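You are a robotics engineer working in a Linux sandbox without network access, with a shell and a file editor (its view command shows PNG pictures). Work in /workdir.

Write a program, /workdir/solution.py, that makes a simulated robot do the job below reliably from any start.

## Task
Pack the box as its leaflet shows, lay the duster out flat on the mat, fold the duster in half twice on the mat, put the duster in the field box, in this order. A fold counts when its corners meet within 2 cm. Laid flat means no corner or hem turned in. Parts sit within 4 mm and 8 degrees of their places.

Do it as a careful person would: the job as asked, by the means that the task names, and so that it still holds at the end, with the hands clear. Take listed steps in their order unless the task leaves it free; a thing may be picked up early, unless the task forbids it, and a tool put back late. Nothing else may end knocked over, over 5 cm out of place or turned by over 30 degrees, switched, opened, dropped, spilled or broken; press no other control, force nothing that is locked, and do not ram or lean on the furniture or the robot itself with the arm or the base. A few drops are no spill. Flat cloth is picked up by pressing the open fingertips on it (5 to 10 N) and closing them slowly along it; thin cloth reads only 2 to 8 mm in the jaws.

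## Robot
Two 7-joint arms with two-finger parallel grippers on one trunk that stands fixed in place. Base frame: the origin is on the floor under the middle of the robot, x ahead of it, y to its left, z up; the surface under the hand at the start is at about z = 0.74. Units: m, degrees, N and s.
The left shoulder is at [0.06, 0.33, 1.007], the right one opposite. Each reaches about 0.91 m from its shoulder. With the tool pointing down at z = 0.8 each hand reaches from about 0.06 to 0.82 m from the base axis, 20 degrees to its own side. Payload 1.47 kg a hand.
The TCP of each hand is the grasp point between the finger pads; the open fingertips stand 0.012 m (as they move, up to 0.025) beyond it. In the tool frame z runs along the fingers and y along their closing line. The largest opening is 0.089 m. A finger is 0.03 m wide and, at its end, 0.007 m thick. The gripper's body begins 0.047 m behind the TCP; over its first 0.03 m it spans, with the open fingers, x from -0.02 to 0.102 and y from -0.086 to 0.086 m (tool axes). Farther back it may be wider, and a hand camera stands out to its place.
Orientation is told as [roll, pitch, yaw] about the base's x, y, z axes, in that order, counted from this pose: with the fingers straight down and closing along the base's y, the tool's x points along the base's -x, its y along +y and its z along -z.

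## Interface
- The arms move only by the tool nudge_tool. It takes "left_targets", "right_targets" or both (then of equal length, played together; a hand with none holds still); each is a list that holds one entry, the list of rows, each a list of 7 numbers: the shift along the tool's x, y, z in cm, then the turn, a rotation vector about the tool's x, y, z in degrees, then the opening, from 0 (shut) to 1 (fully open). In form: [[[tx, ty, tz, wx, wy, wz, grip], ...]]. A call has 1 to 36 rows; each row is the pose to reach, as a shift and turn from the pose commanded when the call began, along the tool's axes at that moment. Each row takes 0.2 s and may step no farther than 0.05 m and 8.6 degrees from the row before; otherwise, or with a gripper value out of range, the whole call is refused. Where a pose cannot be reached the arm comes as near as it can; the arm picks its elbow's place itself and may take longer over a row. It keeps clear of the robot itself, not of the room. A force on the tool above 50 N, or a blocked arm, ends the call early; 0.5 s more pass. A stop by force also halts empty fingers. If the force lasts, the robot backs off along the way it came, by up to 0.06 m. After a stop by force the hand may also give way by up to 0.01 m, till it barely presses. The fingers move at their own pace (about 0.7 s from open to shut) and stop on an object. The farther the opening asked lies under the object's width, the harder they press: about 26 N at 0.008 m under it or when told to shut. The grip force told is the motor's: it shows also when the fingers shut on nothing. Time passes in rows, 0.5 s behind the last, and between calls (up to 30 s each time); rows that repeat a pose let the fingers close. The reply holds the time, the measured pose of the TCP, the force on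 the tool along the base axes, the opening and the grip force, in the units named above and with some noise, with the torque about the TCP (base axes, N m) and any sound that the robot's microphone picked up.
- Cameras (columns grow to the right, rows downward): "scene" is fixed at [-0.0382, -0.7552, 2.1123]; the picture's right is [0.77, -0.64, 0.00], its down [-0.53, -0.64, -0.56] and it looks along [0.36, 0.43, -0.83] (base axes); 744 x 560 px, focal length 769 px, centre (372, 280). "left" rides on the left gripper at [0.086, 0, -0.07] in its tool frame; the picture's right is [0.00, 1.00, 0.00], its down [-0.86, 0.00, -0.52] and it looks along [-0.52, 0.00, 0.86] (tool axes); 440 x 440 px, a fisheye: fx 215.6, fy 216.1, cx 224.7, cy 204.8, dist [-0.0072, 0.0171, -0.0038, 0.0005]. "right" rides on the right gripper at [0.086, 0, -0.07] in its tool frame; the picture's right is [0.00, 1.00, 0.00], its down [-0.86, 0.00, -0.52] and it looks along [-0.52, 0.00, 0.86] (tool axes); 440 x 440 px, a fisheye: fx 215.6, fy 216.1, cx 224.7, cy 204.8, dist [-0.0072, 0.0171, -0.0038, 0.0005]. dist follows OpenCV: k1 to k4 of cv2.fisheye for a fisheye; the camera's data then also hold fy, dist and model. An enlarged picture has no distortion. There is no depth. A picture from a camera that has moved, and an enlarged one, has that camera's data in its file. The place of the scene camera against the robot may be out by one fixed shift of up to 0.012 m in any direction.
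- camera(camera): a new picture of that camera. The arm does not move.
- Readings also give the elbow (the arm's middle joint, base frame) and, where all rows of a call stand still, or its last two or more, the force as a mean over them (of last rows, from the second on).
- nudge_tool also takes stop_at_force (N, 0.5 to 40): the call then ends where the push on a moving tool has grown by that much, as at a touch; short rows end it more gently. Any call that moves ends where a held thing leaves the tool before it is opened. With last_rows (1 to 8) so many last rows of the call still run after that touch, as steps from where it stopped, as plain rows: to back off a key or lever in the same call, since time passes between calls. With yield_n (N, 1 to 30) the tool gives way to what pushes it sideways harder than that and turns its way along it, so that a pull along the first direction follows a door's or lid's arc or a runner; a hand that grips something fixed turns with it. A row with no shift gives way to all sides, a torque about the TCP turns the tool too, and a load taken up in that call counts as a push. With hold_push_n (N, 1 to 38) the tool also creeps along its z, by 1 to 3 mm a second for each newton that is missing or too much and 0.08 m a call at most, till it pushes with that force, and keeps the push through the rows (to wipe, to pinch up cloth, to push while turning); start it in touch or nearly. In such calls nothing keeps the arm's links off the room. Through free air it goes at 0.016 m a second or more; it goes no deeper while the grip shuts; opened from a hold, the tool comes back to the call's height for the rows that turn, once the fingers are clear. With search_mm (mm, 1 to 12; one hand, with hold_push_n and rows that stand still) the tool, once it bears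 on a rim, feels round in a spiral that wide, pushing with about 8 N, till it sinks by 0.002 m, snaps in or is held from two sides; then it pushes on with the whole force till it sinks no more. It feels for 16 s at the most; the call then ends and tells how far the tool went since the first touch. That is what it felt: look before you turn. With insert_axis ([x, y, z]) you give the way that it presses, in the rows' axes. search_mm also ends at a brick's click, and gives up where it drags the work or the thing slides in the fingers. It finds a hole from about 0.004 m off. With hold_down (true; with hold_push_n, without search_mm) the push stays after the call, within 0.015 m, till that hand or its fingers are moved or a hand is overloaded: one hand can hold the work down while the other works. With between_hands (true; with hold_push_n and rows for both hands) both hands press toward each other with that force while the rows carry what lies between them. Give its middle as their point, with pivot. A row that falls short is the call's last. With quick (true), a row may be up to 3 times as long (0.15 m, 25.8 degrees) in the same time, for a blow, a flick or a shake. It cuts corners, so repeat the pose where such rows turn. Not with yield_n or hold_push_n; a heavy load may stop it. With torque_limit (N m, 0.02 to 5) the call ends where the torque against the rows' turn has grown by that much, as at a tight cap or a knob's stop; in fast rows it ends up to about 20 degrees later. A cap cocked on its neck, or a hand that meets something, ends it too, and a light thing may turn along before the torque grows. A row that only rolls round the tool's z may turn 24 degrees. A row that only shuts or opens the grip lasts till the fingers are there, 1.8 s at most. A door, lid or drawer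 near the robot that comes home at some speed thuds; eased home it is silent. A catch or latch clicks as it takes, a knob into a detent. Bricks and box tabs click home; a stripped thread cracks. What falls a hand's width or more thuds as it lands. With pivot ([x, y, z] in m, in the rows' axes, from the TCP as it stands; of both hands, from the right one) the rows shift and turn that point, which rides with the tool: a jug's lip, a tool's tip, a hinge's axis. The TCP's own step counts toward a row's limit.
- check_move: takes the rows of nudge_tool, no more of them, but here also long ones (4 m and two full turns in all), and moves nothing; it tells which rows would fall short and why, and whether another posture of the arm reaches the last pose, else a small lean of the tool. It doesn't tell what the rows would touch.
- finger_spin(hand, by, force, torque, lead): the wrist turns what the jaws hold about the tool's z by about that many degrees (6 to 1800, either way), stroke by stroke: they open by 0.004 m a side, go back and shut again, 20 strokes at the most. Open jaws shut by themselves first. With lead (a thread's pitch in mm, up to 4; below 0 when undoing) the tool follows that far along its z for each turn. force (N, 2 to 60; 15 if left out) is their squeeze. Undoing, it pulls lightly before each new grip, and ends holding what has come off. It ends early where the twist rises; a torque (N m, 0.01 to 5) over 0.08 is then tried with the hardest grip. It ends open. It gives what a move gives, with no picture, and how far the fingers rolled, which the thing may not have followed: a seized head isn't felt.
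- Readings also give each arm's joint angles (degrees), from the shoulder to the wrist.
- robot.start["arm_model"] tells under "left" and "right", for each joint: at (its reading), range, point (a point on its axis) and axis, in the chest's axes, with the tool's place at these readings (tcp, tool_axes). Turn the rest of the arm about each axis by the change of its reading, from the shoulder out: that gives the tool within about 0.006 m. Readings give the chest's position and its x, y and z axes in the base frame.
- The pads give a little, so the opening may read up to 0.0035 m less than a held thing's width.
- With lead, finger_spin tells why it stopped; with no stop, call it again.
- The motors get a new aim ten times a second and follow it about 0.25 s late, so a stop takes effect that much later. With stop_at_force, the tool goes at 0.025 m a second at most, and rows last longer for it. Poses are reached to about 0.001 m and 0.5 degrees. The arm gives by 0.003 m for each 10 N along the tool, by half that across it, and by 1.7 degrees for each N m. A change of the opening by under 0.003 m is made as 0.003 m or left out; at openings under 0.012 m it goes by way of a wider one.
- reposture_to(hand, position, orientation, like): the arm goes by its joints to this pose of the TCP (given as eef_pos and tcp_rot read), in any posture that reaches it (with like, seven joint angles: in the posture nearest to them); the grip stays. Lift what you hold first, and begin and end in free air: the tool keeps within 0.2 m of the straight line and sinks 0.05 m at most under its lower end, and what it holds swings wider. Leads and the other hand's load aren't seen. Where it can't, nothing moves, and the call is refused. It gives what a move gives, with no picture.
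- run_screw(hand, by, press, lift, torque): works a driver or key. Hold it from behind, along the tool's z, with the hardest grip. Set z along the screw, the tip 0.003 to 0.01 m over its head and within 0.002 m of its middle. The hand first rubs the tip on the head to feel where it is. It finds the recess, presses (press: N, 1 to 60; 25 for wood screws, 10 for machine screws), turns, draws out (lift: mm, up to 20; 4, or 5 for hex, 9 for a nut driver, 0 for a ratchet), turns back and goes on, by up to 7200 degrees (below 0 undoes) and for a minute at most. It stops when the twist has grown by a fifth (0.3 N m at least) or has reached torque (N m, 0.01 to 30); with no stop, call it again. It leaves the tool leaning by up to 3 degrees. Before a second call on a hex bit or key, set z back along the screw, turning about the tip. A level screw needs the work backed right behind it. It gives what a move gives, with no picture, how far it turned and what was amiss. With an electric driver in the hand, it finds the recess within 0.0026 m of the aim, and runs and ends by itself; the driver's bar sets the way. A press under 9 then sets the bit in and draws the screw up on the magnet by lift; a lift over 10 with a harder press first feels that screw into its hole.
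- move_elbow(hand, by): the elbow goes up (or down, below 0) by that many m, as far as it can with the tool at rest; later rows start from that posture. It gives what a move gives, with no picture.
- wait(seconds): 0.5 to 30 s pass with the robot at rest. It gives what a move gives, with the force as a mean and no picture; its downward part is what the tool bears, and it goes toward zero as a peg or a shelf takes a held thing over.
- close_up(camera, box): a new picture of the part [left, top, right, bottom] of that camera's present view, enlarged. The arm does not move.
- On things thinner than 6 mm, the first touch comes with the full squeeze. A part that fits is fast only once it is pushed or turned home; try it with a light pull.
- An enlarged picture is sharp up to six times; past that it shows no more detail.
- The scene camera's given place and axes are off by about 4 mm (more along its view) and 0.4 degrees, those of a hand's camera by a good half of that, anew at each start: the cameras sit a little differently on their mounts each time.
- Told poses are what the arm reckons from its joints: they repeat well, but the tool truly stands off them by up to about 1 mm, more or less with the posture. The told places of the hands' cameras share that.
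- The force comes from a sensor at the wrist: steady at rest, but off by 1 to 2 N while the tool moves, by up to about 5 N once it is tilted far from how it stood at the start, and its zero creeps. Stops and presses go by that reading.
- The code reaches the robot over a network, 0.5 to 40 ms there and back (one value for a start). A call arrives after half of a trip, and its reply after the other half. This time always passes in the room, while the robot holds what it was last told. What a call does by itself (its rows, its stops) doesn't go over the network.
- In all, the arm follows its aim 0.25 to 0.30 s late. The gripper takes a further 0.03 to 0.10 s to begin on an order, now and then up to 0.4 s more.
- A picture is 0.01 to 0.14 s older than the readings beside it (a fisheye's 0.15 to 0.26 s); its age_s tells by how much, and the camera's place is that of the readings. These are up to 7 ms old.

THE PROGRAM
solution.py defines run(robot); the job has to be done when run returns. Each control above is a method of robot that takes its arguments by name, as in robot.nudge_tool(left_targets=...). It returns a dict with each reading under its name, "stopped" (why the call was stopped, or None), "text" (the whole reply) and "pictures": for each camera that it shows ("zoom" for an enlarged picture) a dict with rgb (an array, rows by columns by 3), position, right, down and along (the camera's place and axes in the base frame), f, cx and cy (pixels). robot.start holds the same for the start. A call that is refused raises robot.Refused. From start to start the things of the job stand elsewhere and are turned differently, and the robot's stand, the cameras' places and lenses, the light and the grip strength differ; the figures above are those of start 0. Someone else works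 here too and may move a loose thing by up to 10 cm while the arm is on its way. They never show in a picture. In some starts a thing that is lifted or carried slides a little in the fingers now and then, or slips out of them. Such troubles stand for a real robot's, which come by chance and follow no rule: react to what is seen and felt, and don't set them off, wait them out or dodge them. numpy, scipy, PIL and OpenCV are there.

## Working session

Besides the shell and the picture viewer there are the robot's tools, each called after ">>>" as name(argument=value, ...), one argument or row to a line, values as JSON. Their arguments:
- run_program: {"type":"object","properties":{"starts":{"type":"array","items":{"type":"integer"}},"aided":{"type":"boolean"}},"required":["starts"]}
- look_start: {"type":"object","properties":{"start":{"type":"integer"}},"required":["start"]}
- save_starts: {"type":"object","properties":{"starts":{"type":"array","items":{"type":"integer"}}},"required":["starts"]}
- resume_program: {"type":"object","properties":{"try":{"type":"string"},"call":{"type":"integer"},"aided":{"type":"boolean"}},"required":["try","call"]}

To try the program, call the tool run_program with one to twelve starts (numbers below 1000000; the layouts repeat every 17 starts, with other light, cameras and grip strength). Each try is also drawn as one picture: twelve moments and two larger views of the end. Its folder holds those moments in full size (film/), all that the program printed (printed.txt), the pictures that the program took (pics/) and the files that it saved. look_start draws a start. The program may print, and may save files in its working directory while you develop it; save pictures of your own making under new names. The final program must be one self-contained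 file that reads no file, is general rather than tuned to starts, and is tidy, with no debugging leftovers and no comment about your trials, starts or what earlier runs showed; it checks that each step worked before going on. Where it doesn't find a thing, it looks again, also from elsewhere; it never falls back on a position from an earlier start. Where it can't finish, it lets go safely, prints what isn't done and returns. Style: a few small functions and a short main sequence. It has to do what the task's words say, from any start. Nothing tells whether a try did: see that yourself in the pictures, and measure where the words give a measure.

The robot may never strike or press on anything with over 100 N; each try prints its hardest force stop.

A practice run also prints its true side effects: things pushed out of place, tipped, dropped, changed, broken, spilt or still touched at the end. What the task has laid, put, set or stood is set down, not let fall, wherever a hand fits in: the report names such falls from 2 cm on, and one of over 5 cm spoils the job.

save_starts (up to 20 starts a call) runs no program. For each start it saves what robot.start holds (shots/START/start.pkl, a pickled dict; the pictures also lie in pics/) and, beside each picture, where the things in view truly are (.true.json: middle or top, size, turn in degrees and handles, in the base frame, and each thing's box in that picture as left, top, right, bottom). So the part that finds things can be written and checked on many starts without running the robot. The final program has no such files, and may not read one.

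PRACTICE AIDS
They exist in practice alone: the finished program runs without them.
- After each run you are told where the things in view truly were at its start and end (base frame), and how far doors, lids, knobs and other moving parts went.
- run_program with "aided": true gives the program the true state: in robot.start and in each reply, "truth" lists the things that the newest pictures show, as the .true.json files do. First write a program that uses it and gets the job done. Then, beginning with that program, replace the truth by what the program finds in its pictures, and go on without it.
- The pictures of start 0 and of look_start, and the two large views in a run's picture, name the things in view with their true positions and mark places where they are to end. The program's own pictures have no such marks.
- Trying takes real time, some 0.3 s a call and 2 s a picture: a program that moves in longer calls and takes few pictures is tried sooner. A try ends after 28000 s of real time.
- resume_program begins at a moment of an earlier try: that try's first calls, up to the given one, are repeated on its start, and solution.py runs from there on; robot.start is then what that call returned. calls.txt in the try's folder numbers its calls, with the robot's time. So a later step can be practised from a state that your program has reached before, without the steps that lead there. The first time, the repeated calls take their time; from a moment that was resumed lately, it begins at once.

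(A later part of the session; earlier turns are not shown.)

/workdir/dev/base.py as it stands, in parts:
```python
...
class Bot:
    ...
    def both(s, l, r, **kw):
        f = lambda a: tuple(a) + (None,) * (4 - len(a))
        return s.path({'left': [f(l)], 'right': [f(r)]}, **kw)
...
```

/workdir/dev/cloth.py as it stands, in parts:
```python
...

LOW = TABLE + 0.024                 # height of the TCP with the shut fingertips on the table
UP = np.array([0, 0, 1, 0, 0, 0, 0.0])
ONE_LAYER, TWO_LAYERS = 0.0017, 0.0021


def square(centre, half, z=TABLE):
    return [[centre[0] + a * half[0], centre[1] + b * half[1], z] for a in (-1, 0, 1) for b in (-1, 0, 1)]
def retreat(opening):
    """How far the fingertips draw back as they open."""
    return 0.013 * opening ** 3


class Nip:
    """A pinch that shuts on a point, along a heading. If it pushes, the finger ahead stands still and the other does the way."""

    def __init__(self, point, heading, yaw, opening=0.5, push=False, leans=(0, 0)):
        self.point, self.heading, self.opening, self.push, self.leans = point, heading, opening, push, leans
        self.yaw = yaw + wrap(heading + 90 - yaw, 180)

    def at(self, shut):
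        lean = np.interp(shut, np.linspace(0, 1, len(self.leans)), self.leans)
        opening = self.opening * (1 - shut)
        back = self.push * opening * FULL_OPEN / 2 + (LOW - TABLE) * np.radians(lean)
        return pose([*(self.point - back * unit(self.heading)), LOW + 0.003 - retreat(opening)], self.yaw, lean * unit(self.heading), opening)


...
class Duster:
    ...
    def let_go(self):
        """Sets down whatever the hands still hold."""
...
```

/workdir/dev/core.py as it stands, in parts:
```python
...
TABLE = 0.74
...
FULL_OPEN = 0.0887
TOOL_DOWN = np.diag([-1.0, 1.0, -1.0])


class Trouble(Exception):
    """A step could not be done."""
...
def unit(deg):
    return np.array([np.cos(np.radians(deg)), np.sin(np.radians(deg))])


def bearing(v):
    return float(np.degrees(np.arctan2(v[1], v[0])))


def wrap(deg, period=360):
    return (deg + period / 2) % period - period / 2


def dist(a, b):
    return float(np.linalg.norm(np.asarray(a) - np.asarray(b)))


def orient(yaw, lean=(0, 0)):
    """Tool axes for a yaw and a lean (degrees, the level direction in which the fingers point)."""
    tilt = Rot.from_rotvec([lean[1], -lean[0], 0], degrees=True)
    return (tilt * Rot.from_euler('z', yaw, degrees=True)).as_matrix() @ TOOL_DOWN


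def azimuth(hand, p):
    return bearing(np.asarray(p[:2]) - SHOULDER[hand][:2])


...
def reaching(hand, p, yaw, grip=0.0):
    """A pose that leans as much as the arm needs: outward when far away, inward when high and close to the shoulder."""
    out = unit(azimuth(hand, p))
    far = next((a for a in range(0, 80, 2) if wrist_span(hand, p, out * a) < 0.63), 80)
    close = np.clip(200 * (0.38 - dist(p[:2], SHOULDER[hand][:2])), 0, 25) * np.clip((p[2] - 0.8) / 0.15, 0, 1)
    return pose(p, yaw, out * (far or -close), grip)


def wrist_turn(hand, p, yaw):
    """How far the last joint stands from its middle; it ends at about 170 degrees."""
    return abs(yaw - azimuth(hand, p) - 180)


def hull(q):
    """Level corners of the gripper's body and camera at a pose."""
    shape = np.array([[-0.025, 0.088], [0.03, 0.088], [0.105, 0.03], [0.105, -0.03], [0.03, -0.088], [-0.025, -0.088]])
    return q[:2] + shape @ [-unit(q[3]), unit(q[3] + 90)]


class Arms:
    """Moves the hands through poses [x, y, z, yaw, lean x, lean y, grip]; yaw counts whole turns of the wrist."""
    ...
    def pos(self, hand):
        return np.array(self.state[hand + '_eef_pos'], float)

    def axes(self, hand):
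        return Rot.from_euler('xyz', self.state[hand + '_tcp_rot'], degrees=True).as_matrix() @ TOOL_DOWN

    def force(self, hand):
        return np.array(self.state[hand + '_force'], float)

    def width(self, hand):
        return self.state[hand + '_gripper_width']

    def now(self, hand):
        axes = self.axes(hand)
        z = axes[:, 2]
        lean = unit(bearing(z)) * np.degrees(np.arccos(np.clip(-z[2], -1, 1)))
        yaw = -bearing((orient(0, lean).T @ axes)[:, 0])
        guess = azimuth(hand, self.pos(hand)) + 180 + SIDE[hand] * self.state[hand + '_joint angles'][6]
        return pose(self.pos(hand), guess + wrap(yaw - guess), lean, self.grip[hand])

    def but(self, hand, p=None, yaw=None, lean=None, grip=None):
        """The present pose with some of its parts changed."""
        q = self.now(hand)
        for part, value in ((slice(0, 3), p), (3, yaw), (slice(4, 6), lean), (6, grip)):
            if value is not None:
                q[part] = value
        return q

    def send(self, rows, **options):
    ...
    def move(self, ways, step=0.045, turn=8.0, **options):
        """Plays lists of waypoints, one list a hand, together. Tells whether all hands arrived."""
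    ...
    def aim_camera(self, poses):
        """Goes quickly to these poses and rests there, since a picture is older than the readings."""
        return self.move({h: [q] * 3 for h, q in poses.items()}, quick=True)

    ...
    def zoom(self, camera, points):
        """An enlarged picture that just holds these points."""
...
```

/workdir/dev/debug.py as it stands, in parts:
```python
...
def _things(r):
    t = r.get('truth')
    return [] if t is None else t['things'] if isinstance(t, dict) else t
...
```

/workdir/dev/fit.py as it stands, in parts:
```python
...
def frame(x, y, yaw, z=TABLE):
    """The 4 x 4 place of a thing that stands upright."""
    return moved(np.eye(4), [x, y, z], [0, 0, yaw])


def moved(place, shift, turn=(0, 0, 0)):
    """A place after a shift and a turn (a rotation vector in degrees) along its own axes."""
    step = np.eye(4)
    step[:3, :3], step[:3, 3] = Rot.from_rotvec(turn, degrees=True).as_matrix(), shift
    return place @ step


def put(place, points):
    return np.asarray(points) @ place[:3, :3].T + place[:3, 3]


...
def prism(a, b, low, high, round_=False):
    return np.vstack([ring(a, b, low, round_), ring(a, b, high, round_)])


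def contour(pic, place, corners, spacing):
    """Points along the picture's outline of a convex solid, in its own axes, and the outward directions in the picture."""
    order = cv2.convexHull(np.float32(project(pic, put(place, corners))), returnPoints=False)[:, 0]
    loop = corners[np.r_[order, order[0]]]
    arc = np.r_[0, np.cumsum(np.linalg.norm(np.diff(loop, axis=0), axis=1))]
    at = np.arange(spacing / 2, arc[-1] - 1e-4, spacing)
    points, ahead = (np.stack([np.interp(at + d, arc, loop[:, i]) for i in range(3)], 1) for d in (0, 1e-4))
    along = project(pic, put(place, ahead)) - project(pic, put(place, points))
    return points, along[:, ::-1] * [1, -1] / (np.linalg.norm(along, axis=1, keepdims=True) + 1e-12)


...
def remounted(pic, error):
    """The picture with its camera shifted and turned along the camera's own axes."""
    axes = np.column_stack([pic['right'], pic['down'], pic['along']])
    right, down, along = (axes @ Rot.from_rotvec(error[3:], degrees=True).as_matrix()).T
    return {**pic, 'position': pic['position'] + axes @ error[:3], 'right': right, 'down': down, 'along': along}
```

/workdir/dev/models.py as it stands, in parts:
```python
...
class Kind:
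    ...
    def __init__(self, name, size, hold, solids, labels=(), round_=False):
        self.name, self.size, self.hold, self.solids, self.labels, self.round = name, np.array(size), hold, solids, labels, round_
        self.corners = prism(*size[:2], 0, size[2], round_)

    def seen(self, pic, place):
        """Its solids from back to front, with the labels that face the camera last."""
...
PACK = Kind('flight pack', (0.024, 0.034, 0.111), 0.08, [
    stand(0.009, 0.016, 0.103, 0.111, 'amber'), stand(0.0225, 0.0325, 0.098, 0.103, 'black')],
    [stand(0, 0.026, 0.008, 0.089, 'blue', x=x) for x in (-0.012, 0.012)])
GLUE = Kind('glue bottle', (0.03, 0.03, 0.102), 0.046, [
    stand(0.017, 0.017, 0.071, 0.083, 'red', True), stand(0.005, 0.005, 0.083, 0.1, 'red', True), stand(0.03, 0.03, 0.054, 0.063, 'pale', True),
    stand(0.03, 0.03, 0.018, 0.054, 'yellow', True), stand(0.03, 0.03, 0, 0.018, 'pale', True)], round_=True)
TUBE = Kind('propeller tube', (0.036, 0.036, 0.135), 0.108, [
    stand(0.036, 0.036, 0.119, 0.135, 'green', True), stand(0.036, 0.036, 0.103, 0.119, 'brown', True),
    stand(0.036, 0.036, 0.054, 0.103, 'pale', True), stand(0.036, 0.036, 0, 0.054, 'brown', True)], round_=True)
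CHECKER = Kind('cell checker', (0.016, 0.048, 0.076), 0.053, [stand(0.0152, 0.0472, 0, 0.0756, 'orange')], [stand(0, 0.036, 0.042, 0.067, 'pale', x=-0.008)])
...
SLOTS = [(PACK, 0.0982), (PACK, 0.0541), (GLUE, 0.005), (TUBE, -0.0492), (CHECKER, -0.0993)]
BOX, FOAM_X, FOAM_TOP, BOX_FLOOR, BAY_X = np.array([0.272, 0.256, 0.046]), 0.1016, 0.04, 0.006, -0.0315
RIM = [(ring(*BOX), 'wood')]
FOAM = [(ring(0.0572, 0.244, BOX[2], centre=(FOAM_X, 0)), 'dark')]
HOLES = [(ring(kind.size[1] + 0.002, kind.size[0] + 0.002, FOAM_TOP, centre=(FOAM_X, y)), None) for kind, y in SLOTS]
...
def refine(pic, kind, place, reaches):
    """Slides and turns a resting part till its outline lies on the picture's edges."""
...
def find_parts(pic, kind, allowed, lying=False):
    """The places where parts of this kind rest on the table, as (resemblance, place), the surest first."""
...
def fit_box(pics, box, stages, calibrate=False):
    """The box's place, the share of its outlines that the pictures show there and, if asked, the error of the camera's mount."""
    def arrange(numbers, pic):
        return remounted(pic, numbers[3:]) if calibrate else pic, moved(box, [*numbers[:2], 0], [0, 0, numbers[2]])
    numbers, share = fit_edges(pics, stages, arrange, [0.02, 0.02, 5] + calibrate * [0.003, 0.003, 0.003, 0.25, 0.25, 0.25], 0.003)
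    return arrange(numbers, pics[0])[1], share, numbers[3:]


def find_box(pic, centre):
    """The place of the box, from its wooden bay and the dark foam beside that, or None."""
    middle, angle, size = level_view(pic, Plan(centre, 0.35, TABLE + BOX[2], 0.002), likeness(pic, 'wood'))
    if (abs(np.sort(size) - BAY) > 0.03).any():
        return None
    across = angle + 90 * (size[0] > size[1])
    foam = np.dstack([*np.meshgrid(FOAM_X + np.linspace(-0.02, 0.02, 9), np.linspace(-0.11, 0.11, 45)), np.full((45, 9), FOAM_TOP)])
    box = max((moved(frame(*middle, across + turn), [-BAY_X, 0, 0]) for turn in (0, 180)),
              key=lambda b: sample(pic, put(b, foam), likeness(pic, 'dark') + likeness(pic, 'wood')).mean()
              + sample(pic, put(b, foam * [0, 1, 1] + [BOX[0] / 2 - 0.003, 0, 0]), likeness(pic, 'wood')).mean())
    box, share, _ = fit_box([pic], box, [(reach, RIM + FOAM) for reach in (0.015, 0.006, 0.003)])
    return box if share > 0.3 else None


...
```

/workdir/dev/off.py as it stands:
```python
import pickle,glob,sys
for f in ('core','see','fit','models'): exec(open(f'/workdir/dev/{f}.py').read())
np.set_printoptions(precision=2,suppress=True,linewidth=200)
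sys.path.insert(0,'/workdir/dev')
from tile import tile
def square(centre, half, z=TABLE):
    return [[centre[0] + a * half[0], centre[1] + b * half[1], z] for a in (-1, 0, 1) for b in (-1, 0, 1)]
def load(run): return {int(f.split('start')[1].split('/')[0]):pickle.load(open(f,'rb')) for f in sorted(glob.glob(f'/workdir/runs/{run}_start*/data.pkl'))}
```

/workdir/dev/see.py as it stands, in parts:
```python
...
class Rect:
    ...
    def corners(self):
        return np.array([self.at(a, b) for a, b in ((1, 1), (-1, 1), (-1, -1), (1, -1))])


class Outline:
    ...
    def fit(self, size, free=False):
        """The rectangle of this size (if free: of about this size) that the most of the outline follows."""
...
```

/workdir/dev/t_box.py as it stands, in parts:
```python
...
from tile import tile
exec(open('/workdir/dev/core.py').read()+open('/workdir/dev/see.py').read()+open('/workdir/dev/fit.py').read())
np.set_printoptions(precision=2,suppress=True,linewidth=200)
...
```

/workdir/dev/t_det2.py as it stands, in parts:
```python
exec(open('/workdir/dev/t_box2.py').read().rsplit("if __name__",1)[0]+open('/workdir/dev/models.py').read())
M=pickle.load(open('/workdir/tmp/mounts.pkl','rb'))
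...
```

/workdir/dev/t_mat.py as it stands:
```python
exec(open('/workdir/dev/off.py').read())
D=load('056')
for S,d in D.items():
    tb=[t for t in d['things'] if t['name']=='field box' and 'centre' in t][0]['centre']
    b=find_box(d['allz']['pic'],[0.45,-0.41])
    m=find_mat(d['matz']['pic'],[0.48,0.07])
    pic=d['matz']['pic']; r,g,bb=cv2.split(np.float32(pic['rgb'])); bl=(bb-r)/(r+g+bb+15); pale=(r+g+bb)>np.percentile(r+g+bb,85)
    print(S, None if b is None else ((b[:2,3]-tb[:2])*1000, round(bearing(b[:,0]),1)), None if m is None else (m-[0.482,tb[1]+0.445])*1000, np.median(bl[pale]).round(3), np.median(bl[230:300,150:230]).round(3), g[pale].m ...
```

```bash
cd /workdir; python3 - <<'E'
s=open('dev/models.py').read()
a=s.index("    across = angle"); b=s.index("    return box if share")
s=s[:a]+'''    guesses = [moved(frame(*middle, angle + 90 * (size[0] > size[1]) + turn), [-BAY_X, 0, 0]) for turn in (0, 180)]
    stages = [(reach, RIM + FOAM) for reach in (0.015, 0.006, 0.003)]
    box, share, _ = max((fit_box([pic], guess, stages) for guess in guesses), key=lambda fit: fit[1])
'''+s[b:]
s=s.replace("        self.corners = prism(*size[:2], 0, size[2], round_)\n","""        self.corners = prism(*size[:2], 0, size[2], round_)
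        self.skin = np.vstack([beads(corners[len(corners) // 2:]) for corners, _ in solids])
""")
open('dev/models.py','w').write(s)
s=open('dev/fit.py').read()
s=s.replace('''def contour(''','''def beads(corners, spacing=0.004):
    """Points along a closed line."""
    return np.vstack([np.linspace(a, b, int(dist(a, b) / spacing) + 1, endpoint=False) for a, b in zip(corners, np.roll(corners, -1, 0))])


def contour(''')
open('dev/fit.py','w').write(s)
c=open('dev/cloth.py').read()
a=c.index("LOW = TABLE"); b=c.index("class Nip")
blk=c[a:b]
c=c[:a]+"ONE_LAYER, TWO_LAYERS = 0.0017, 0.0021\n\n\n"+c[b:]
open('dev/cloth.py','w').write(c)
s=open('dev/core.py').read()
s=s.replace("TOOL_DOWN = np.diag([-1.0, 1.0, -1.0])\n","TOOL_DOWN = np.diag([-1.0, 1.0, -1.0])\nLOW = TABLE + 0.024                 # height of the TCP with the shut fingertips on the table\nUP = np.array([0, 0, 1, 0, 0, 0, 0.0])\n")
s=s.replace("def orient(", blk[blk.index("def square"):]+"def orient(")
open('dev/core.py','w').write(s)
E
cat > dev/pack.py <<'E'


# ---------------------------------------------------------------- packing the box

HOVER = 0.93                        # height of the TCP with the fingertips over the tallest part


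def clearance(q, points, load=None):
    """The least gap between the upright hand, with its load (half sizes and length), and points on the tops of standing things."""
    u, v = np.array([-unit(q[3]), unit(q[3] + 90)]) @ (points[:, :2] - q[:2]).T
    rise = points[:, 2] - q[2] + LOW - TABLE - retreat(q[6])
    solids = [[abs(u) - 0.0175, 0.9 * (abs(v) - q[6] * FULL_OPEN / 2 - 0.007 - 0.47 * rise), -rise],
              [-0.025 - u, u - 0.105, abs(v) - 0.088, 0.61 * u + 0.79 * abs(v) - 0.088, 0.07 - rise]]
    if load:
        solids.append([abs(u) - load[0], abs(v) - load[1], -rise - load[2]])
    return min(np.max(faces, 0).min() for faces in solids)


def skins(parts):
    return np.vstack([put(place, kind.skin) for kind, place in parts] + [np.zeros((1, 3))])


class Grip:
    """A hold on an upright part from above: the hand's turn against the part, and the fingertips' height over its foot."""

    def __init__(self, kind, turn, height):
        self.kind, self.turn, self.height = kind, turn, height
        self.depth, self.width = np.roll(kind.size[:2], turn % 180 == 90)
        self.fits = kind.round or turn == 180 or turn == 0 and kind is PACK

    def pose(self, place, gap):
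        """The hand's pose with the part at this place and the jaws this much wider than it."""
        opening = (self.width + gap) / FULL_OPEN
        yaw = azimuth('right', place[:3, 3]) + (bearing(place[:, 0]) + self.turn - azimuth('right', place[:3, 3])) % 360
        return pose(place[:3, 3] + [0, 0, self.height + LOW - TABLE - retreat(self.width / FULL_OPEN)], yaw, grip=opening)


class Packer:
    def __init__(self, arms):
        self.arms, self.error, self.box, self.standing, self.packed = arms, np.zeros(6), None, [], []

    def slot(self, index):
        return moved(self.box, [FOAM_X, SLOTS[index][1], BOX_FLOOR], [0, 0, -90])

    def obstacles(self, but=None):
        parts = [(kind, place) for kind, place in self.standing if place is not but] + [(SLOTS[i][0], self.slot(i)) for i in self.packed]
        return np.vstack([skins(parts), put(self.box, beads(RIM[0][0]))])

    # ---- looking

    def view(self, centre, height, yaw=90):
        self.arms.aim_camera({'right': reaching('right', [*(np.asarray(centre[:2]) - 0.05 * unit(yaw)), height], yaw, 1)})

    def look(self, points):
        return remounted(self.arms.zoom('right', points), self.error)

    def locate_box(self):
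        """Finds the box, and from two opposite views its exact place and the error of the camera's mount."""
        for centre in ([0.48, -0.39], [0.42, -0.5], [0.42, -0.25]):
            self.view(centre, 1.14)
            box = find_box(self.look(square(centre, (0.3, 0.24))), centre)
            if box is not None:
                pics = []
                for yaw in (270, 90):
                    self.view(put(box, [FOAM_X, 0, 0]), 0.99, yaw)
                    pics.append(self.arms.zoom('right', square(box[:2, 3], (0.15, 0.14), TABLE + BOX[2])))
                stages = [(0.006, RIM + FOAM), (0.003, FOAM + HOLES), (0.0015, RIM + FOAM + HOLES), (0.0008, RIM + FOAM + HOLES)]
                box, share, error = fit_box(pics, box, stages, calibrate=True)
                note('BOX', box[:2, 3] * 1000, bearing(box[:, 0]), share, error * [1e3, 1e3, 1e3, 1, 1, 1])  # debug
                if share > 0.35:
                    self.box, self.error = box, error
                    return
        raise Trouble('the field box is not in sight')

    def beside_box(self, p):
        return (abs(put(np.linalg.inv(self.box), p)[:2]) > BOX[:2] / 2).any()

    def survey(self):
        """Lists the parts that stand on the table."""
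        centre = put(self.box, [0.225, -0.01, 0])
        self.view(centre - [0.06, 0, 0], 1.14)
        pic, self.standing = self.look(square(centre, (0.15, 0.21), 0.82)), []
        keep('survey', pic, self.arms)  # debug
        for kind in (TUBE, GLUE, CHECKER, PACK):
            def allowed(p):
                return self.beside_box(p) and all(dist(p[:2], place[:2, 3]) > 0.025 for _, place in self.standing)
            wanted = sum(SLOTS[i][0] is kind for i in range(len(SLOTS)) if i not in self.packed)
            found = find_parts(pic, kind, allowed) if wanted else []
            note('SURVEY', kind.name, [(round(s, 2), np.round(p[:2, 3] * 1000).tolist(), round(bearing(p[:, 0]))) for s, p in found])  # debug
            self.standing += [(kind, place) for score, place in found[:wanted] if score > 0.4]

    # ---- taking

    def grips(self, kind, place):
        """The ways to take a part, as (merit, grip)."""
        others = self.obstacles(but=place)
        for turn in range(0, 360, 10 if kind.round else 90):
            for extra in (0, 0.005, 0.01):
                grip = Grip(kind, turn, kind.hold + extra)
                q = grip.pose(place, 0.012)
                gap, strain = clearance(q, others), wrist_turn('right', q, q[3])
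                if gap > 0.002 and strain < 166:
                    yield (min(gap, 0.012) + 0.01 * grip.fits - 0.3 * extra - 0.00001 * abs(q[3] - 90)
                           - 0.1 * max(0, hull(q)[:, 0].max() - 0.75) - 0.0003 * max(0, strain - 150)), grip

    def approach(self, kind, place):
        """Hovers over a part till a close look confirms its place and the grip; returns both."""
        arms = self.arms
        for looks in range(5):
            _, grip = max(self.grips(kind, place), key=lambda g: g[0], default=(0, None))
            if grip is None:
                raise Trouble('the fingers have no room')
            q = grip.pose(place, 0.012)
            note('GRIP', kind.name, grip.turn, grip.height, q, 'gap', round(clearance(q, self.obstacles(but=place)), 4))  # debug
            if looks and dist(q[:2], arms.pos('right')[:2]) < 0.008 and abs(q[3] - arms.now('right')[3]) < 25:
                return place, grip
            arms.aim_camera({'right': pose([*q[:2], HOVER], q[3], grip=q[6])})
            pic = self.look(put(place, prism(0.07, 0.07, 0, kind.size[2])))
            keep('hover', pic, arms)  # debug
            score, seen = max(find_parts(pic, kind, lambda p: dist(p[:2], q[:2]) < 0.025), key=lambda f: f[0], default=(0, None))
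            if score < 0.5:
                raise Trouble('the part is not where it was')
            place[:] = refine(pic, kind, seen, (0.002, 0.001))
            note('HOVER', round(score, 2), np.round(place[:2, 3] * 1000, 1), round(bearing(place[:, 0]), 1), truth_near(kind, place))  # debug
        raise Trouble('the part does not keep its place')

    def take(self, kind, place):
        arms = self.arms
        place, grip = self.approach(kind, place)
        q, shut = grip.pose(place, 0.012), grip.pose(place, -0.004 if kind.round else -0.008)
        if not arms.move({'right': [pose([*q[:2], HOVER - 0.01], q[3], grip=q[6]), q]}, step=0.03):
            raise Trouble('the hand was stopped on its way')
        arms.send({'right': [q, shut, shut]})
        if abs(arms.width('right') - grip.width + 0.001) > 0.004:
            raise Trouble('the part is not in the jaws')
        self.standing = [(k, p) for k, p in self.standing if p is not place]
        return grip

    # ---- putting

    def carry(self, grip, goal):
        """Carries the part to this pose, just high enough to clear what stands on the way."""
        arms, things = self.arms, self.obstacles()
        start, load = arms.now('right'), (grip.depth / 2, grip.width / 2, grip.height)
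        way = np.linspace(start, goal, 40)
        height = next(z for z in np.arange(max(start[2] + 0.02, goal[2]), 1.1, 0.005)
                      if all(clearance([*q[:2], z, *q[3:]], things, load) > 0.0125 for q in way))
        note('CARRY', round(height, 3))  # debug
        arrived = arms.move({'right': [pose([*q[:2], height], q[3], grip=goal[6]) for q in (start, start, goal, goal)] + [goal] * 3}, step=0.04)
        if not arrived or arms.width('right') < goal[6] * FULL_OPEN + 0.001:
            raise Trouble('the part left the jaws')

    def target(self, grip, index):
        turn = 180 if grip.kind.round or grip.turn == 0 else grip.turn
        q = Grip(grip.kind, turn, grip.height).pose(self.slot(index), 0)
        q[6] = self.arms.grip['right']
        return q

    def insert(self, grip, index):
        arms = self.arms
        above = (BOX[2] - BOX_FLOOR + 0.014) * UP
        self.carry(grip, self.target(grip, index) + above)
        pic = self.look(put(self.slot(index), prism(0.12, 0.1, 0.03, 0.04)))
        keep('slot', pic, arms)  # debug
        keep('held', self.look(put(moved(self.slot(index), above[:3]), prism(0.06, 0.06, -0.02, grip.kind.size[2]))), arms)  # debug
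        box, share, _ = fit_box([pic], self.box, [(0.002, RIM + FOAM + HOLES), (0.001, RIM + FOAM + HOLES)])
        note('SLOT', (put(box, [FOAM_X, SLOTS[index][1], 0]) - self.slot(index)[:3, 3])[:2] * 1000, round(bearing(box[:, 0]), 2), round(share, 2),  # debug
             'held', truth_near(grip.kind, moved(self.slot(index), above[:3])), 'tcp', arms.pos('right'))  # debug
        q = self.target(grip, index)
        arms.move({'right': [q + above, q + 0.04 * UP]})
        arms.move({'right': [q - 0.003 * UP]}, step=0.005, stop_at_force=6)
        note('DOWN', round(1000 * (arms.pos('right')[2] - q[2]), 1), arms.force('right'), arms.state['right_torque'])  # debug
        if arms.pos('right')[2] - q[2] > 0.003:
            keep('stuck', self.look(put(self.slot(index), prism(0.06, 0.06, 0.02, 0.08))), arms)  # debug
            arms.send({'right': [arms.now('right')] * 3}, hold_push_n=12, search_mm=4)
            note('SEARCH', 1000 * (arms.pos('right') - q[:3]), arms.force('right'), arms.state['right_torque'])  # debug
        q = arms.but('right', grip=(grip.width + 0.012) / FULL_OPEN)
        arms.send({'right': [q]})
        arms.move({'right': [pose([*q[:2], 0.95], q[3], grip=q[6])] * 2})
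        self.packed.append(index)
        keep('placed', self.look(put(self.slot(index), prism(0.07, 0.07, 0.03, grip.kind.size[2]))), arms)  # debug
        note('PLACED', grip.kind.name, truth_near(grip.kind, self.slot(index)))  # debug

    def pack(self):
        self.locate_box()
        for index, (kind, _) in enumerate(SLOTS):
            self.survey()
            options = [(merit, place) for k, place in self.standing if k is kind for merit, _ in self.grips(kind, place)]
            _, place = max(options, key=lambda o: o[0])
            self.insert(self.take(kind, place), index)
E
cat >> dev/debug.py <<'E'
import pickle as _pickle
_KEPT = []
_LAST = [[]]
_note0 = note
def note(*w):
    if w[0] == 'picture':
        _LAST[0] = _things(w[1])
    _note0(*w)
def keep(name, pic, arms):
    _KEPT.append(dict(name=name, pic={k: v for k, v in pic.items() if not (isinstance(v, np.ndarray) and v.ndim == 2)}, pos=arms.pos('right'), axes=arms.axes('right'), width=arms.width('right'), things=_LAST[0], time=arms.state['time_s']))
    _pickle.dump(_KEPT, open('data.pkl', 'wb'))
def truth_near(kind, place):
    T = [t for t in _LAST[0] if t['name'] == kind.name]
    if not T:
        return None
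    c = put(place, [0, 0, kind.size[2] / 2])
    t = min(T, key=lambda t: dist(t['centre'], c))
    return 'true-est', np.round((t['centre'] - c) * 1000, 1).tolist(), 'yaw', 0 if kind.round else round(wrap(t['yaw'] - bearing(place[:, 0]), 180 if kind is PACK else 360), 1), 'tilt', t['tilt']
E
cat > dev/main_pack.py <<'E'


CAP = 0
def run(robot):
    arms = Arms(robot)
    Packer(arms).pack()
E
cat > dev/mk.sh <<'E'
cd /workdir; cat dev/core.py dev/debug.py dev/see.py dev/fit.py dev/models.py dev/pack.py dev/cloth.py dev/$1 dev/guard.py > solution.py; python3 -m py_compile solution.py
E
sed -i '/^def square/,+1d' dev/off.py
sh dev/mk.sh main_pack.py; python3 dev/t_mat.py | cut -c1-60
cat > dev/t_plan.py <<'E'
exec(open('/workdir/dev/off.py').read()); exec(open('/workdir/dev/pack.py').read())
import json
K={k.name:k for k in (PACK,GLUE,TUBE,CHECKER)}
for S in [0,1,2,3,4,5,6,7,8,9,10,11,13,14,15,16]:
    T={}
    for f in glob.glob(f'/workdir/shots/{S}/pics/*.true.json'):
        for t in json.load(open(f))['things']:
            if 'centre' in t: T[(t['name'],tuple(np.round(t['centre'][:2],2)))]=t
    p=Packer(None); p.box=[frame(*t['centre'][:2],0) for t in T.values() if t['name']=='field box'][0]
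    p.standing=[(K[t['name']],frame(*t['centre'][:2],t['yaw'])) for t in T.values() if t['name'] in K]
    out=[]
    for i,(kind,_) in enumerate(SLOTS):
        o=[(m,g,pl) for k,pl in p.standing if k is kind for m,g in p.grips(kind,pl)]
        if not o: out.append(kind.name+' NONE'); continue
        m,g,pl=max(o,key=lambda o:o[0]); q=g.pose(pl,0.012)
        out.append(f"{'' if g.fits else 'XX'}yaw{q[3]:4.0f} h+{1000*(g.height-kind.hold):.0f} gap{1000*clearance(q,p.obstacles(but=pl)):3.0f} x{hull(q)[:,0].max():.2f}")
        p.standing=[(k,x) for k,x in p.standing if x is not pl]; p.packed.append(i)
    print(S,' | '.join(out))
E
python3 dev/t_plan.py
```

```text
0 (array([-2.67,  3.04]), -0.0) [2. 2.] -0.033 0.014 176.0 1
1 (array([-3.24, -1.82]), 0.1) [2. 1.] -0.023 0.024 165.0 10
11 (array([-4.  , -3.47]), 0.0) [6. 1.] -0.029 0.018 167.0 1
13 (array([-0.94, -3.96]), 0.0) [1. 4.] -0.056 -0.012 169.0 
15 (array([-0.71, -0.28]), 0.1) [1. 3.] -0.017 0.032 158.0 9
16 (array([-0.15,  0.1 ]), -0.0) [3. 2.] -0.036 0.01 156.0 9
2 (array([-0.84, -7.43]), -0.1) [2. 2.] 0.006 0.055 173.0 10
4 (array([ 1.47, -1.82]), -0.0) [-1.  0.] -0.037 0.009 174.0
5 (array([0.41, 1.35]), 0.0) [-0. -0.] -0.006 0.042 160.0 10
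7 (array([-2.68,  0.61]), -0.1) [-2.  1.] -0.019 0.03 161.0 
8 (array([-4.13, -6.38]), 0.0) [-3.18  2.48] -0.026 0.02 158
9 (array([-0.04,  1.52]), -0.1) [ 2. -5.] -0.06 -0.016 170.0
0 yaw  65 h+0 gap 13 x0.65 | XXyaw  84 h+0 gap 22 x0.73 | yaw  34 h+0 gap 13 x0.67 | yaw  91 h+0 gap 62 x0.72 | yaw 183 h+0 gap 11 x0.65
1 yaw  60 h+0 gap 35 x0.66 | yaw  35 h+0 gap 16 x0.75 | yaw  22 h+0 gap  8 x0.62 | yaw  91 h+0 gap 39 x0.73 | yaw 300 h+0 gap 43 x0.71
2 yaw 111 h+0 gap 23 x0.70 | yaw 149 h+0 gap 16 x0.66 | yaw  96 h+0 gap 21 x0.66 | yaw  52 h+0 gap 83 x0.75 | XXyaw 124 h+5 gap 14 x0.65
3 yaw  61 h+0 gap 35 x0.64 | yaw 155 h+0 gap 11 x0.74 | yaw  91 h+0 gap 71 x0.71 | yaw  86 h+0 gap 45 x0.69 | yaw 108 h+0 gap 42 x0.71
4 XXyaw 180 h+0 gap 15 x0.73 | yaw 104 h+0 gap 26 x0.67 | yaw 120 h+0 gap 16 x0.74 | yaw  89 h+0 gap 75 x0.75 | XXyaw 131 h+0 gap 25 x0.67
5 yaw  93 h+5 gap 12 x0.67 | yaw  47 h+0 gap 16 x0.73 | yaw  66 h+10 gap 10 x0.65 | yaw  93 h+0 gap 70 x0.74 | XXyaw 133 h+0 gap 29 x0.68
6 yaw  65 h+0 gap 16 x0.65 | yaw  49 h+0 gap 30 x0.65 | yaw  90 h+0 gap 38 x0.77 | yaw  87 h+0 gap 72 x0.74 | yaw  52 h+0 gap 79 x0.76
7 yaw  90 h+0 gap 35 x0.56 | yaw 163 h+0 gap 41 x0.71 | yaw  54 h+0 gap 16 x0.76 | yaw  87 h+0 gap 43 x0.64 | yaw 261 h+0 gap 69 x0.76
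8 yaw  49 h+0 gap 31 x0.77 | yaw 188 h+10 gap 13 x0.66 | yaw  73 h+10 gap 10 x0.66 | yaw  88 h+0 gap 66 x0.73 | yaw 267 h+0 gap 79 x0.77
9 yaw  59 h+0 gap 39 x0.72 | yaw 174 h+0 gap 35 x0.61 | yaw  85 h+0 gap 21 x0.65 | yaw  88 h+0 gap 27 x0.64 | yaw 270 h+0 gap 20 x0.69
10 yaw  36 h+0 gap 21 x0.63 | yaw 150 h+0 gap 46 x0.76 | yaw 162 h+0 gap 14 x0.66 | yaw  86 h+0 gap 51 x0.67 | yaw 181 h+0 gap139 x0.78
11 yaw  65 h+0 gap 16 x0.72 | yaw 140 h+0 gap 16 x0.66 | yaw  87 h+0 gap 15 x0.69 | yaw  92 h+0 gap 66 x0.73 | XXyaw 138 h+0 gap 11 x0.65
13 yaw  58 h+0 gap 35 x0.64 | yaw 135 h+0 gap 22 x0.73 | yaw  91 h+0 gap 33 x0.66 | yaw  94 h+0 gap 62 x0.72 | yaw 135 h+0 gap 58 x0.73
14 yaw  98 h+0 gap 19 x0.68 | yaw 189 h+10 gap  7 x0.72 | yaw 263 h+0 gap 14 x0.65 | yaw  86 h+0 gap 73 x0.70 | yaw  82 h+0 gap 31 x0.71
15 yaw 163 h+0 gap 16 x0.67 | yaw 182 h+0 gap 16 x0.78 | yaw 218 h+0 gap 14 x0.80 | yaw  88 h+0 gap 66 x0.73 | yaw 198 h+0 gap 16 x0.65
16 yaw 103 h+0 gap 23 x0.64 | yaw  43 h+0 gap 10 x0.70 | yaw  87 h+0 gap 71 x0.72 | yaw  94 h+0 gap 50 x0.74 | yaw  96 h+10 gap  6 x0.65
```

```bash
cd /workdir; python3 - <<'E'
s=open('dev/pack.py').read()
a=s.index("    def pack(self):")
s=s[:a]+'''    def set_aside(self, grip):
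        """Stands the part on the mat, turned so that it can be taken as the slot needs it."""
        arms = self.arms
        spots = [moved(self.box, [x, y, 0], [0, 0, yaw]) for x, y in ((0, 0.24), (0.1, 0.24), (-0.03, 0.34)) for yaw in (-90, -60, -30, 0)]
        place = max(spots, key=lambda p: min(0.03, clearance(grip.pose(p, 0.012), self.obstacles(), (0.03, 0.03, grip.height)))
                    - 0.001 * max(0, wrist_turn('right', p[:3, 3], grip.pose(p, 0)[3]) - 130))
        q = grip.pose(place, 0)
        q[6] = arms.grip['right']
        self.carry(grip, q + 0.02 * UP)
        arms.move({'right': [q - 0.004 * UP]}, step=0.005, stop_at_force=3)
        note('ASIDE', round(1000 * (arms.pos('right')[2] - q[2]), 1), arms.force('right'))  # debug
        self.let_go(grip)
        self.standing.append((grip.kind, place))
        return place

    def pack(self):
        self.locate_box()
        for index, (kind, _) in enumerate(SLOTS):
            self.survey()
            options = [(merit, place) for k, place in self.standing if k is kind for merit, _ in self.grips(kind, place)]
            _, place = max(options, key=lambda o: o[0])
            grip = self.take(kind, place)
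            if not grip.fits:
                grip = self.take(kind, self.set_aside(grip))
            self.insert(grip, index)
'''
s=s.replace('''        q = arms.but('right', grip=(grip.width + 0.012) / FULL_OPEN)
        arms.send({'right': [q]})
        arms.move({'right': [pose([*q[:2], 0.95], q[3], grip=q[6])] * 2})
''','''        self.let_go(grip)
''')
s=s.replace('''    def target(self''','''    def let_go(self, grip):
        q = self.arms.but('right', grip=(grip.width + 0.012) / FULL_OPEN)
        self.arms.send({'right': [q]})
        self.arms.move({'right': [pose([*q[:2], HOVER + 0.01], q[3], grip=q[6])] * 2})

    def target(self''')
open('dev/pack.py','w').write(s)
E
sh dev/mk.sh main_pack.py
```

```text
(no output)
```

>>> run_program(
  starts=[1,6,4],
  aided=true,
)

```text
start 1: the program ran to its end; ended at 130 s after 84 calls; force stops 0; side effects: none; picture: runs/057_start1/film.png
truly, at the start (base frame, m): flight pack middle [0.572, -0.334, 0.795], turned -120.0 degrees; flight pack middle [0.675, -0.358, 0.795], turned 35.0 degrees; glue bottle middle [0.562, -0.432, 0.791], turned 102.0 degrees; propeller tube middle [0.646, -0.458, 0.807], turned 151.0 degrees; cell checker middle [0.619, -0.533, 0.778], turned 120.0 degrees; duster middle [0.592, 0.066, 0.761], its own corners [[0.542, 0.159, 0.741], [0.497, 0.099, 0.747], [0.696, -0.058, 0.741], [0.589, 0.12, 0.749]], 20% lying open; mat top [0.482, 0.024, 0.74], turned -90.0 degrees; field box top [0.343, -0.421, 0.746], turned -90.0 degrees; charging chart middle [0.243, -0.764, 0.873], turned 0.0 degrees; field box middle [0.375, -0.421, 0.763], turned -90.0 degrees
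truly, at the end (base frame, m): flight pack middle [0.468, -0.313, 0.801], turned -105.0 degrees; flight pack middle [0.456, -0.358, 0.801], turned 75.0 degrees; glue bottle middle [0.444, -0.403, 0.797], turned 158.0 degrees; propeller tube middle [0.428, -0.455, 0.813], turned 135.0 degrees; cell checker middle [0.477, -0.52, 0.778], turned -88.0 degrees; duster middle [0.592, 0.066, 0.761], its own corners [[0.542, 0.159, 0.741], [0.497, 0.099, 0.747], [0.696, -0.058, 0.741], [0.589, 0.12, 0.749]], 20% lying open; mat top [0.482, 0.024, 0.74], turned -90.0 degrees; field box top [0.313, -0.374, 0.746], turned -105.0 degrees; field box middle [0.343, -0.382, 0.763], turned -105.0 degrees; charging chart middle [0.243, -0.764, 0.873], turned 0.0 degrees; field box leaflet middle [0.831, -0.359, 0.873], turned -97.0 degrees; motor leaflet middle [0.763, -0.764, 0.873], turned 0.0 degrees

start 6: the program ran to its end; ended at 76 s after 61 calls; force stops 0; side effects: none; picture: runs/057_start6/film.png
truly, at the start (base frame, m): flight pack middle [0.563, -0.31, 0.795], turned 49.0 degrees; flight pack middle [0.556, -0.393, 0.795], turned 65.0 degrees; glue bottle middle [0.686, -0.542, 0.791], turned -160.0 degrees; propeller tube middle [0.649, -0.461, 0.807], turned 117.0 degrees; cell checker middle [0.677, -0.316, 0.778], turned -128.0 degrees; duster middle [0.652, 0.01, 0.763], its own corners [[0.598, 0.089, 0.741], [0.559, 0.022, 0.747], [0.758, -0.084, 0.763], [0.623, 0.066, 0.781]], 18% lying open; mat top [0.482, 0.024, 0.74], turned -90.0 degrees; field box top [0.343, -0.421, 0.746], turned -90.0 degrees; charging chart middle [0.243, -0.764, 0.873], turned 0.0 degrees; field box middle [0.375, -0.421, 0.763], turned -90.0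 degrees
truly, at the end (base frame, m): flight pack middle [0.477, -0.368, 0.801], turned 90.0 degrees; flight pack middle [0.476, -0.323, 0.801], turned 90.0 degrees; glue bottle middle [0.476, -0.416, 0.797], turned -157.0 degrees; propeller tube middle [0.609, -0.466, 0.807], turned 94.0 degrees; cell checker middle [0.677, -0.316, 0.778], turned -128.0 degrees; duster middle [0.652, 0.01, 0.763], its own corners [[0.598, 0.089, 0.741], [0.559, 0.022, 0.747], [0.758, -0.084, 0.763], [0.623, 0.066, 0.781]], 18% lying open; mat top [0.482, 0.024, 0.74], turned -90.0 degrees; field box top [0.343, -0.421, 0.746], turned -90.0 degrees; field box middle [0.375, -0.421, 0.763], turned -90.0 degrees; field box leaflet middle [0.856, -0.288, 0.873], turned -84.0 degrees; motor leaflet middle [0.763, -0.764, 0.873], turned 0.0 degrees; charging chart middle [0.243, -0.764, 0.873], turned 0.0 degrees
EXC <run_path>.Trouble: the part left the jaws

start 4: the program ran to its end; ended at 112 s after 90 calls; force stops 0; side effects: none; picture: runs/057_start4/film.png
truly, at the start (base frame, m): flight pack middle [0.573, -0.399, 0.795], turned -76.0 degrees; flight pack middle [0.629, -0.392, 0.795], turned -90.0 degrees; glue bottle middle [0.649, -0.498, 0.791], turned 60.0 degrees; propeller tube middle [0.657, -0.307, 0.807], turned -171.0 degrees; cell checker middle [0.582, -0.488, 0.778], turned 131.0 degrees; duster middle [0.688, 0.021, 0.763], its own corners [[0.624, 0.107, 0.741], [0.597, 0.017, 0.748], [0.799, -0.068, 0.741], [0.64, 0.078, 0.784]], 18% lying open; mat top [0.482, 0.024, 0.74], turned -90.0 degrees; field box top [0.343, -0.421, 0.746], turned -90.0 degrees; field box middle [0.375, -0.421, 0.763], turned -90.0 degrees; field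 box leaflet middle [0.861, -0.318, 0.873], turned -95.0 degrees; teal t-shirt middle [0.881, 0.114, 0.779], its own corners (two of the hem, then the upper outer ends) [[0.8, 0.119, 0.746], [0.876, 0.137, 0.745], [0.897, 0.015, 0.745], [0.82, 0.187, 0.747]], the middle of its top edge [0.973, 0.061, 0.746], 17% lying open; laundry tub middle [0.872, 0.104, 0.782], turned -90.0 degrees; folded teal t-shirt middle [0.378, 0.461, 0.771], turned -89.0 degrees; folded teal t-shirt middle [0.376, 0.453, 0.75], turned -91.0 degrees
truly, at the end (base frame, m): flight pack middle [0.476, -0.367, 0.801], turned -90.0 degrees; flight pack middle [0.476, -0.324, 0.801], turned 90.0 degrees; glue bottle middle [0.476, -0.415, 0.797], turned 39.0 degrees; propeller tube middle [0.476, -0.469, 0.813], turned -165.0 degrees; cell checker middle [0.475, -0.521, 0.784], turned 90.0 degrees; duster middle [0.688, 0.021, 0.763], its own corners [[0.624, 0.107, 0.741], [0.597, 0.017, 0.748], [0.799, -0.068, 0.741], [0.64, 0.078, 0.784]], 18% lying open; mat top [0.482, 0.024, 0.74], turned -90.0 degrees; field box top [0.343, -0.421, 0.746], turned -90.0 degrees; field box middle [0.375, -0.421, 0.763], turned -90.0 degrees; charging chart middle [0.243, -0.764, 0.873], turned 0.0 degrees; motor leaflet middle [0.763, -0.764, 0.873], turned 0.0 degrees; teal t-shirt middle [0.881, 0.114, 0.779], its own corners (two of the hem, then the upper outer ends) [[0.8, 0.119, 0.746], [0.876, 0.137, 0.745], [0.897, 0.015, 0.745], [0.82, 0.187, 0.747]], the middle of its top edge [0.973, 0.061, 0.746], 17% lying open; laundry tub middle [0.872, 0.104, 0.782], turned -90.0 degrees; folded teal t-shirt middle [0.378, 0.461, 0.771], turned -89.0 degrees; folded teal t-shirt middle [0.376, 0.453,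 0.75], turned -91.0 degrees; field box leaflet middle [0.861, -0.318, 0.873], turned -95.0 degrees
```

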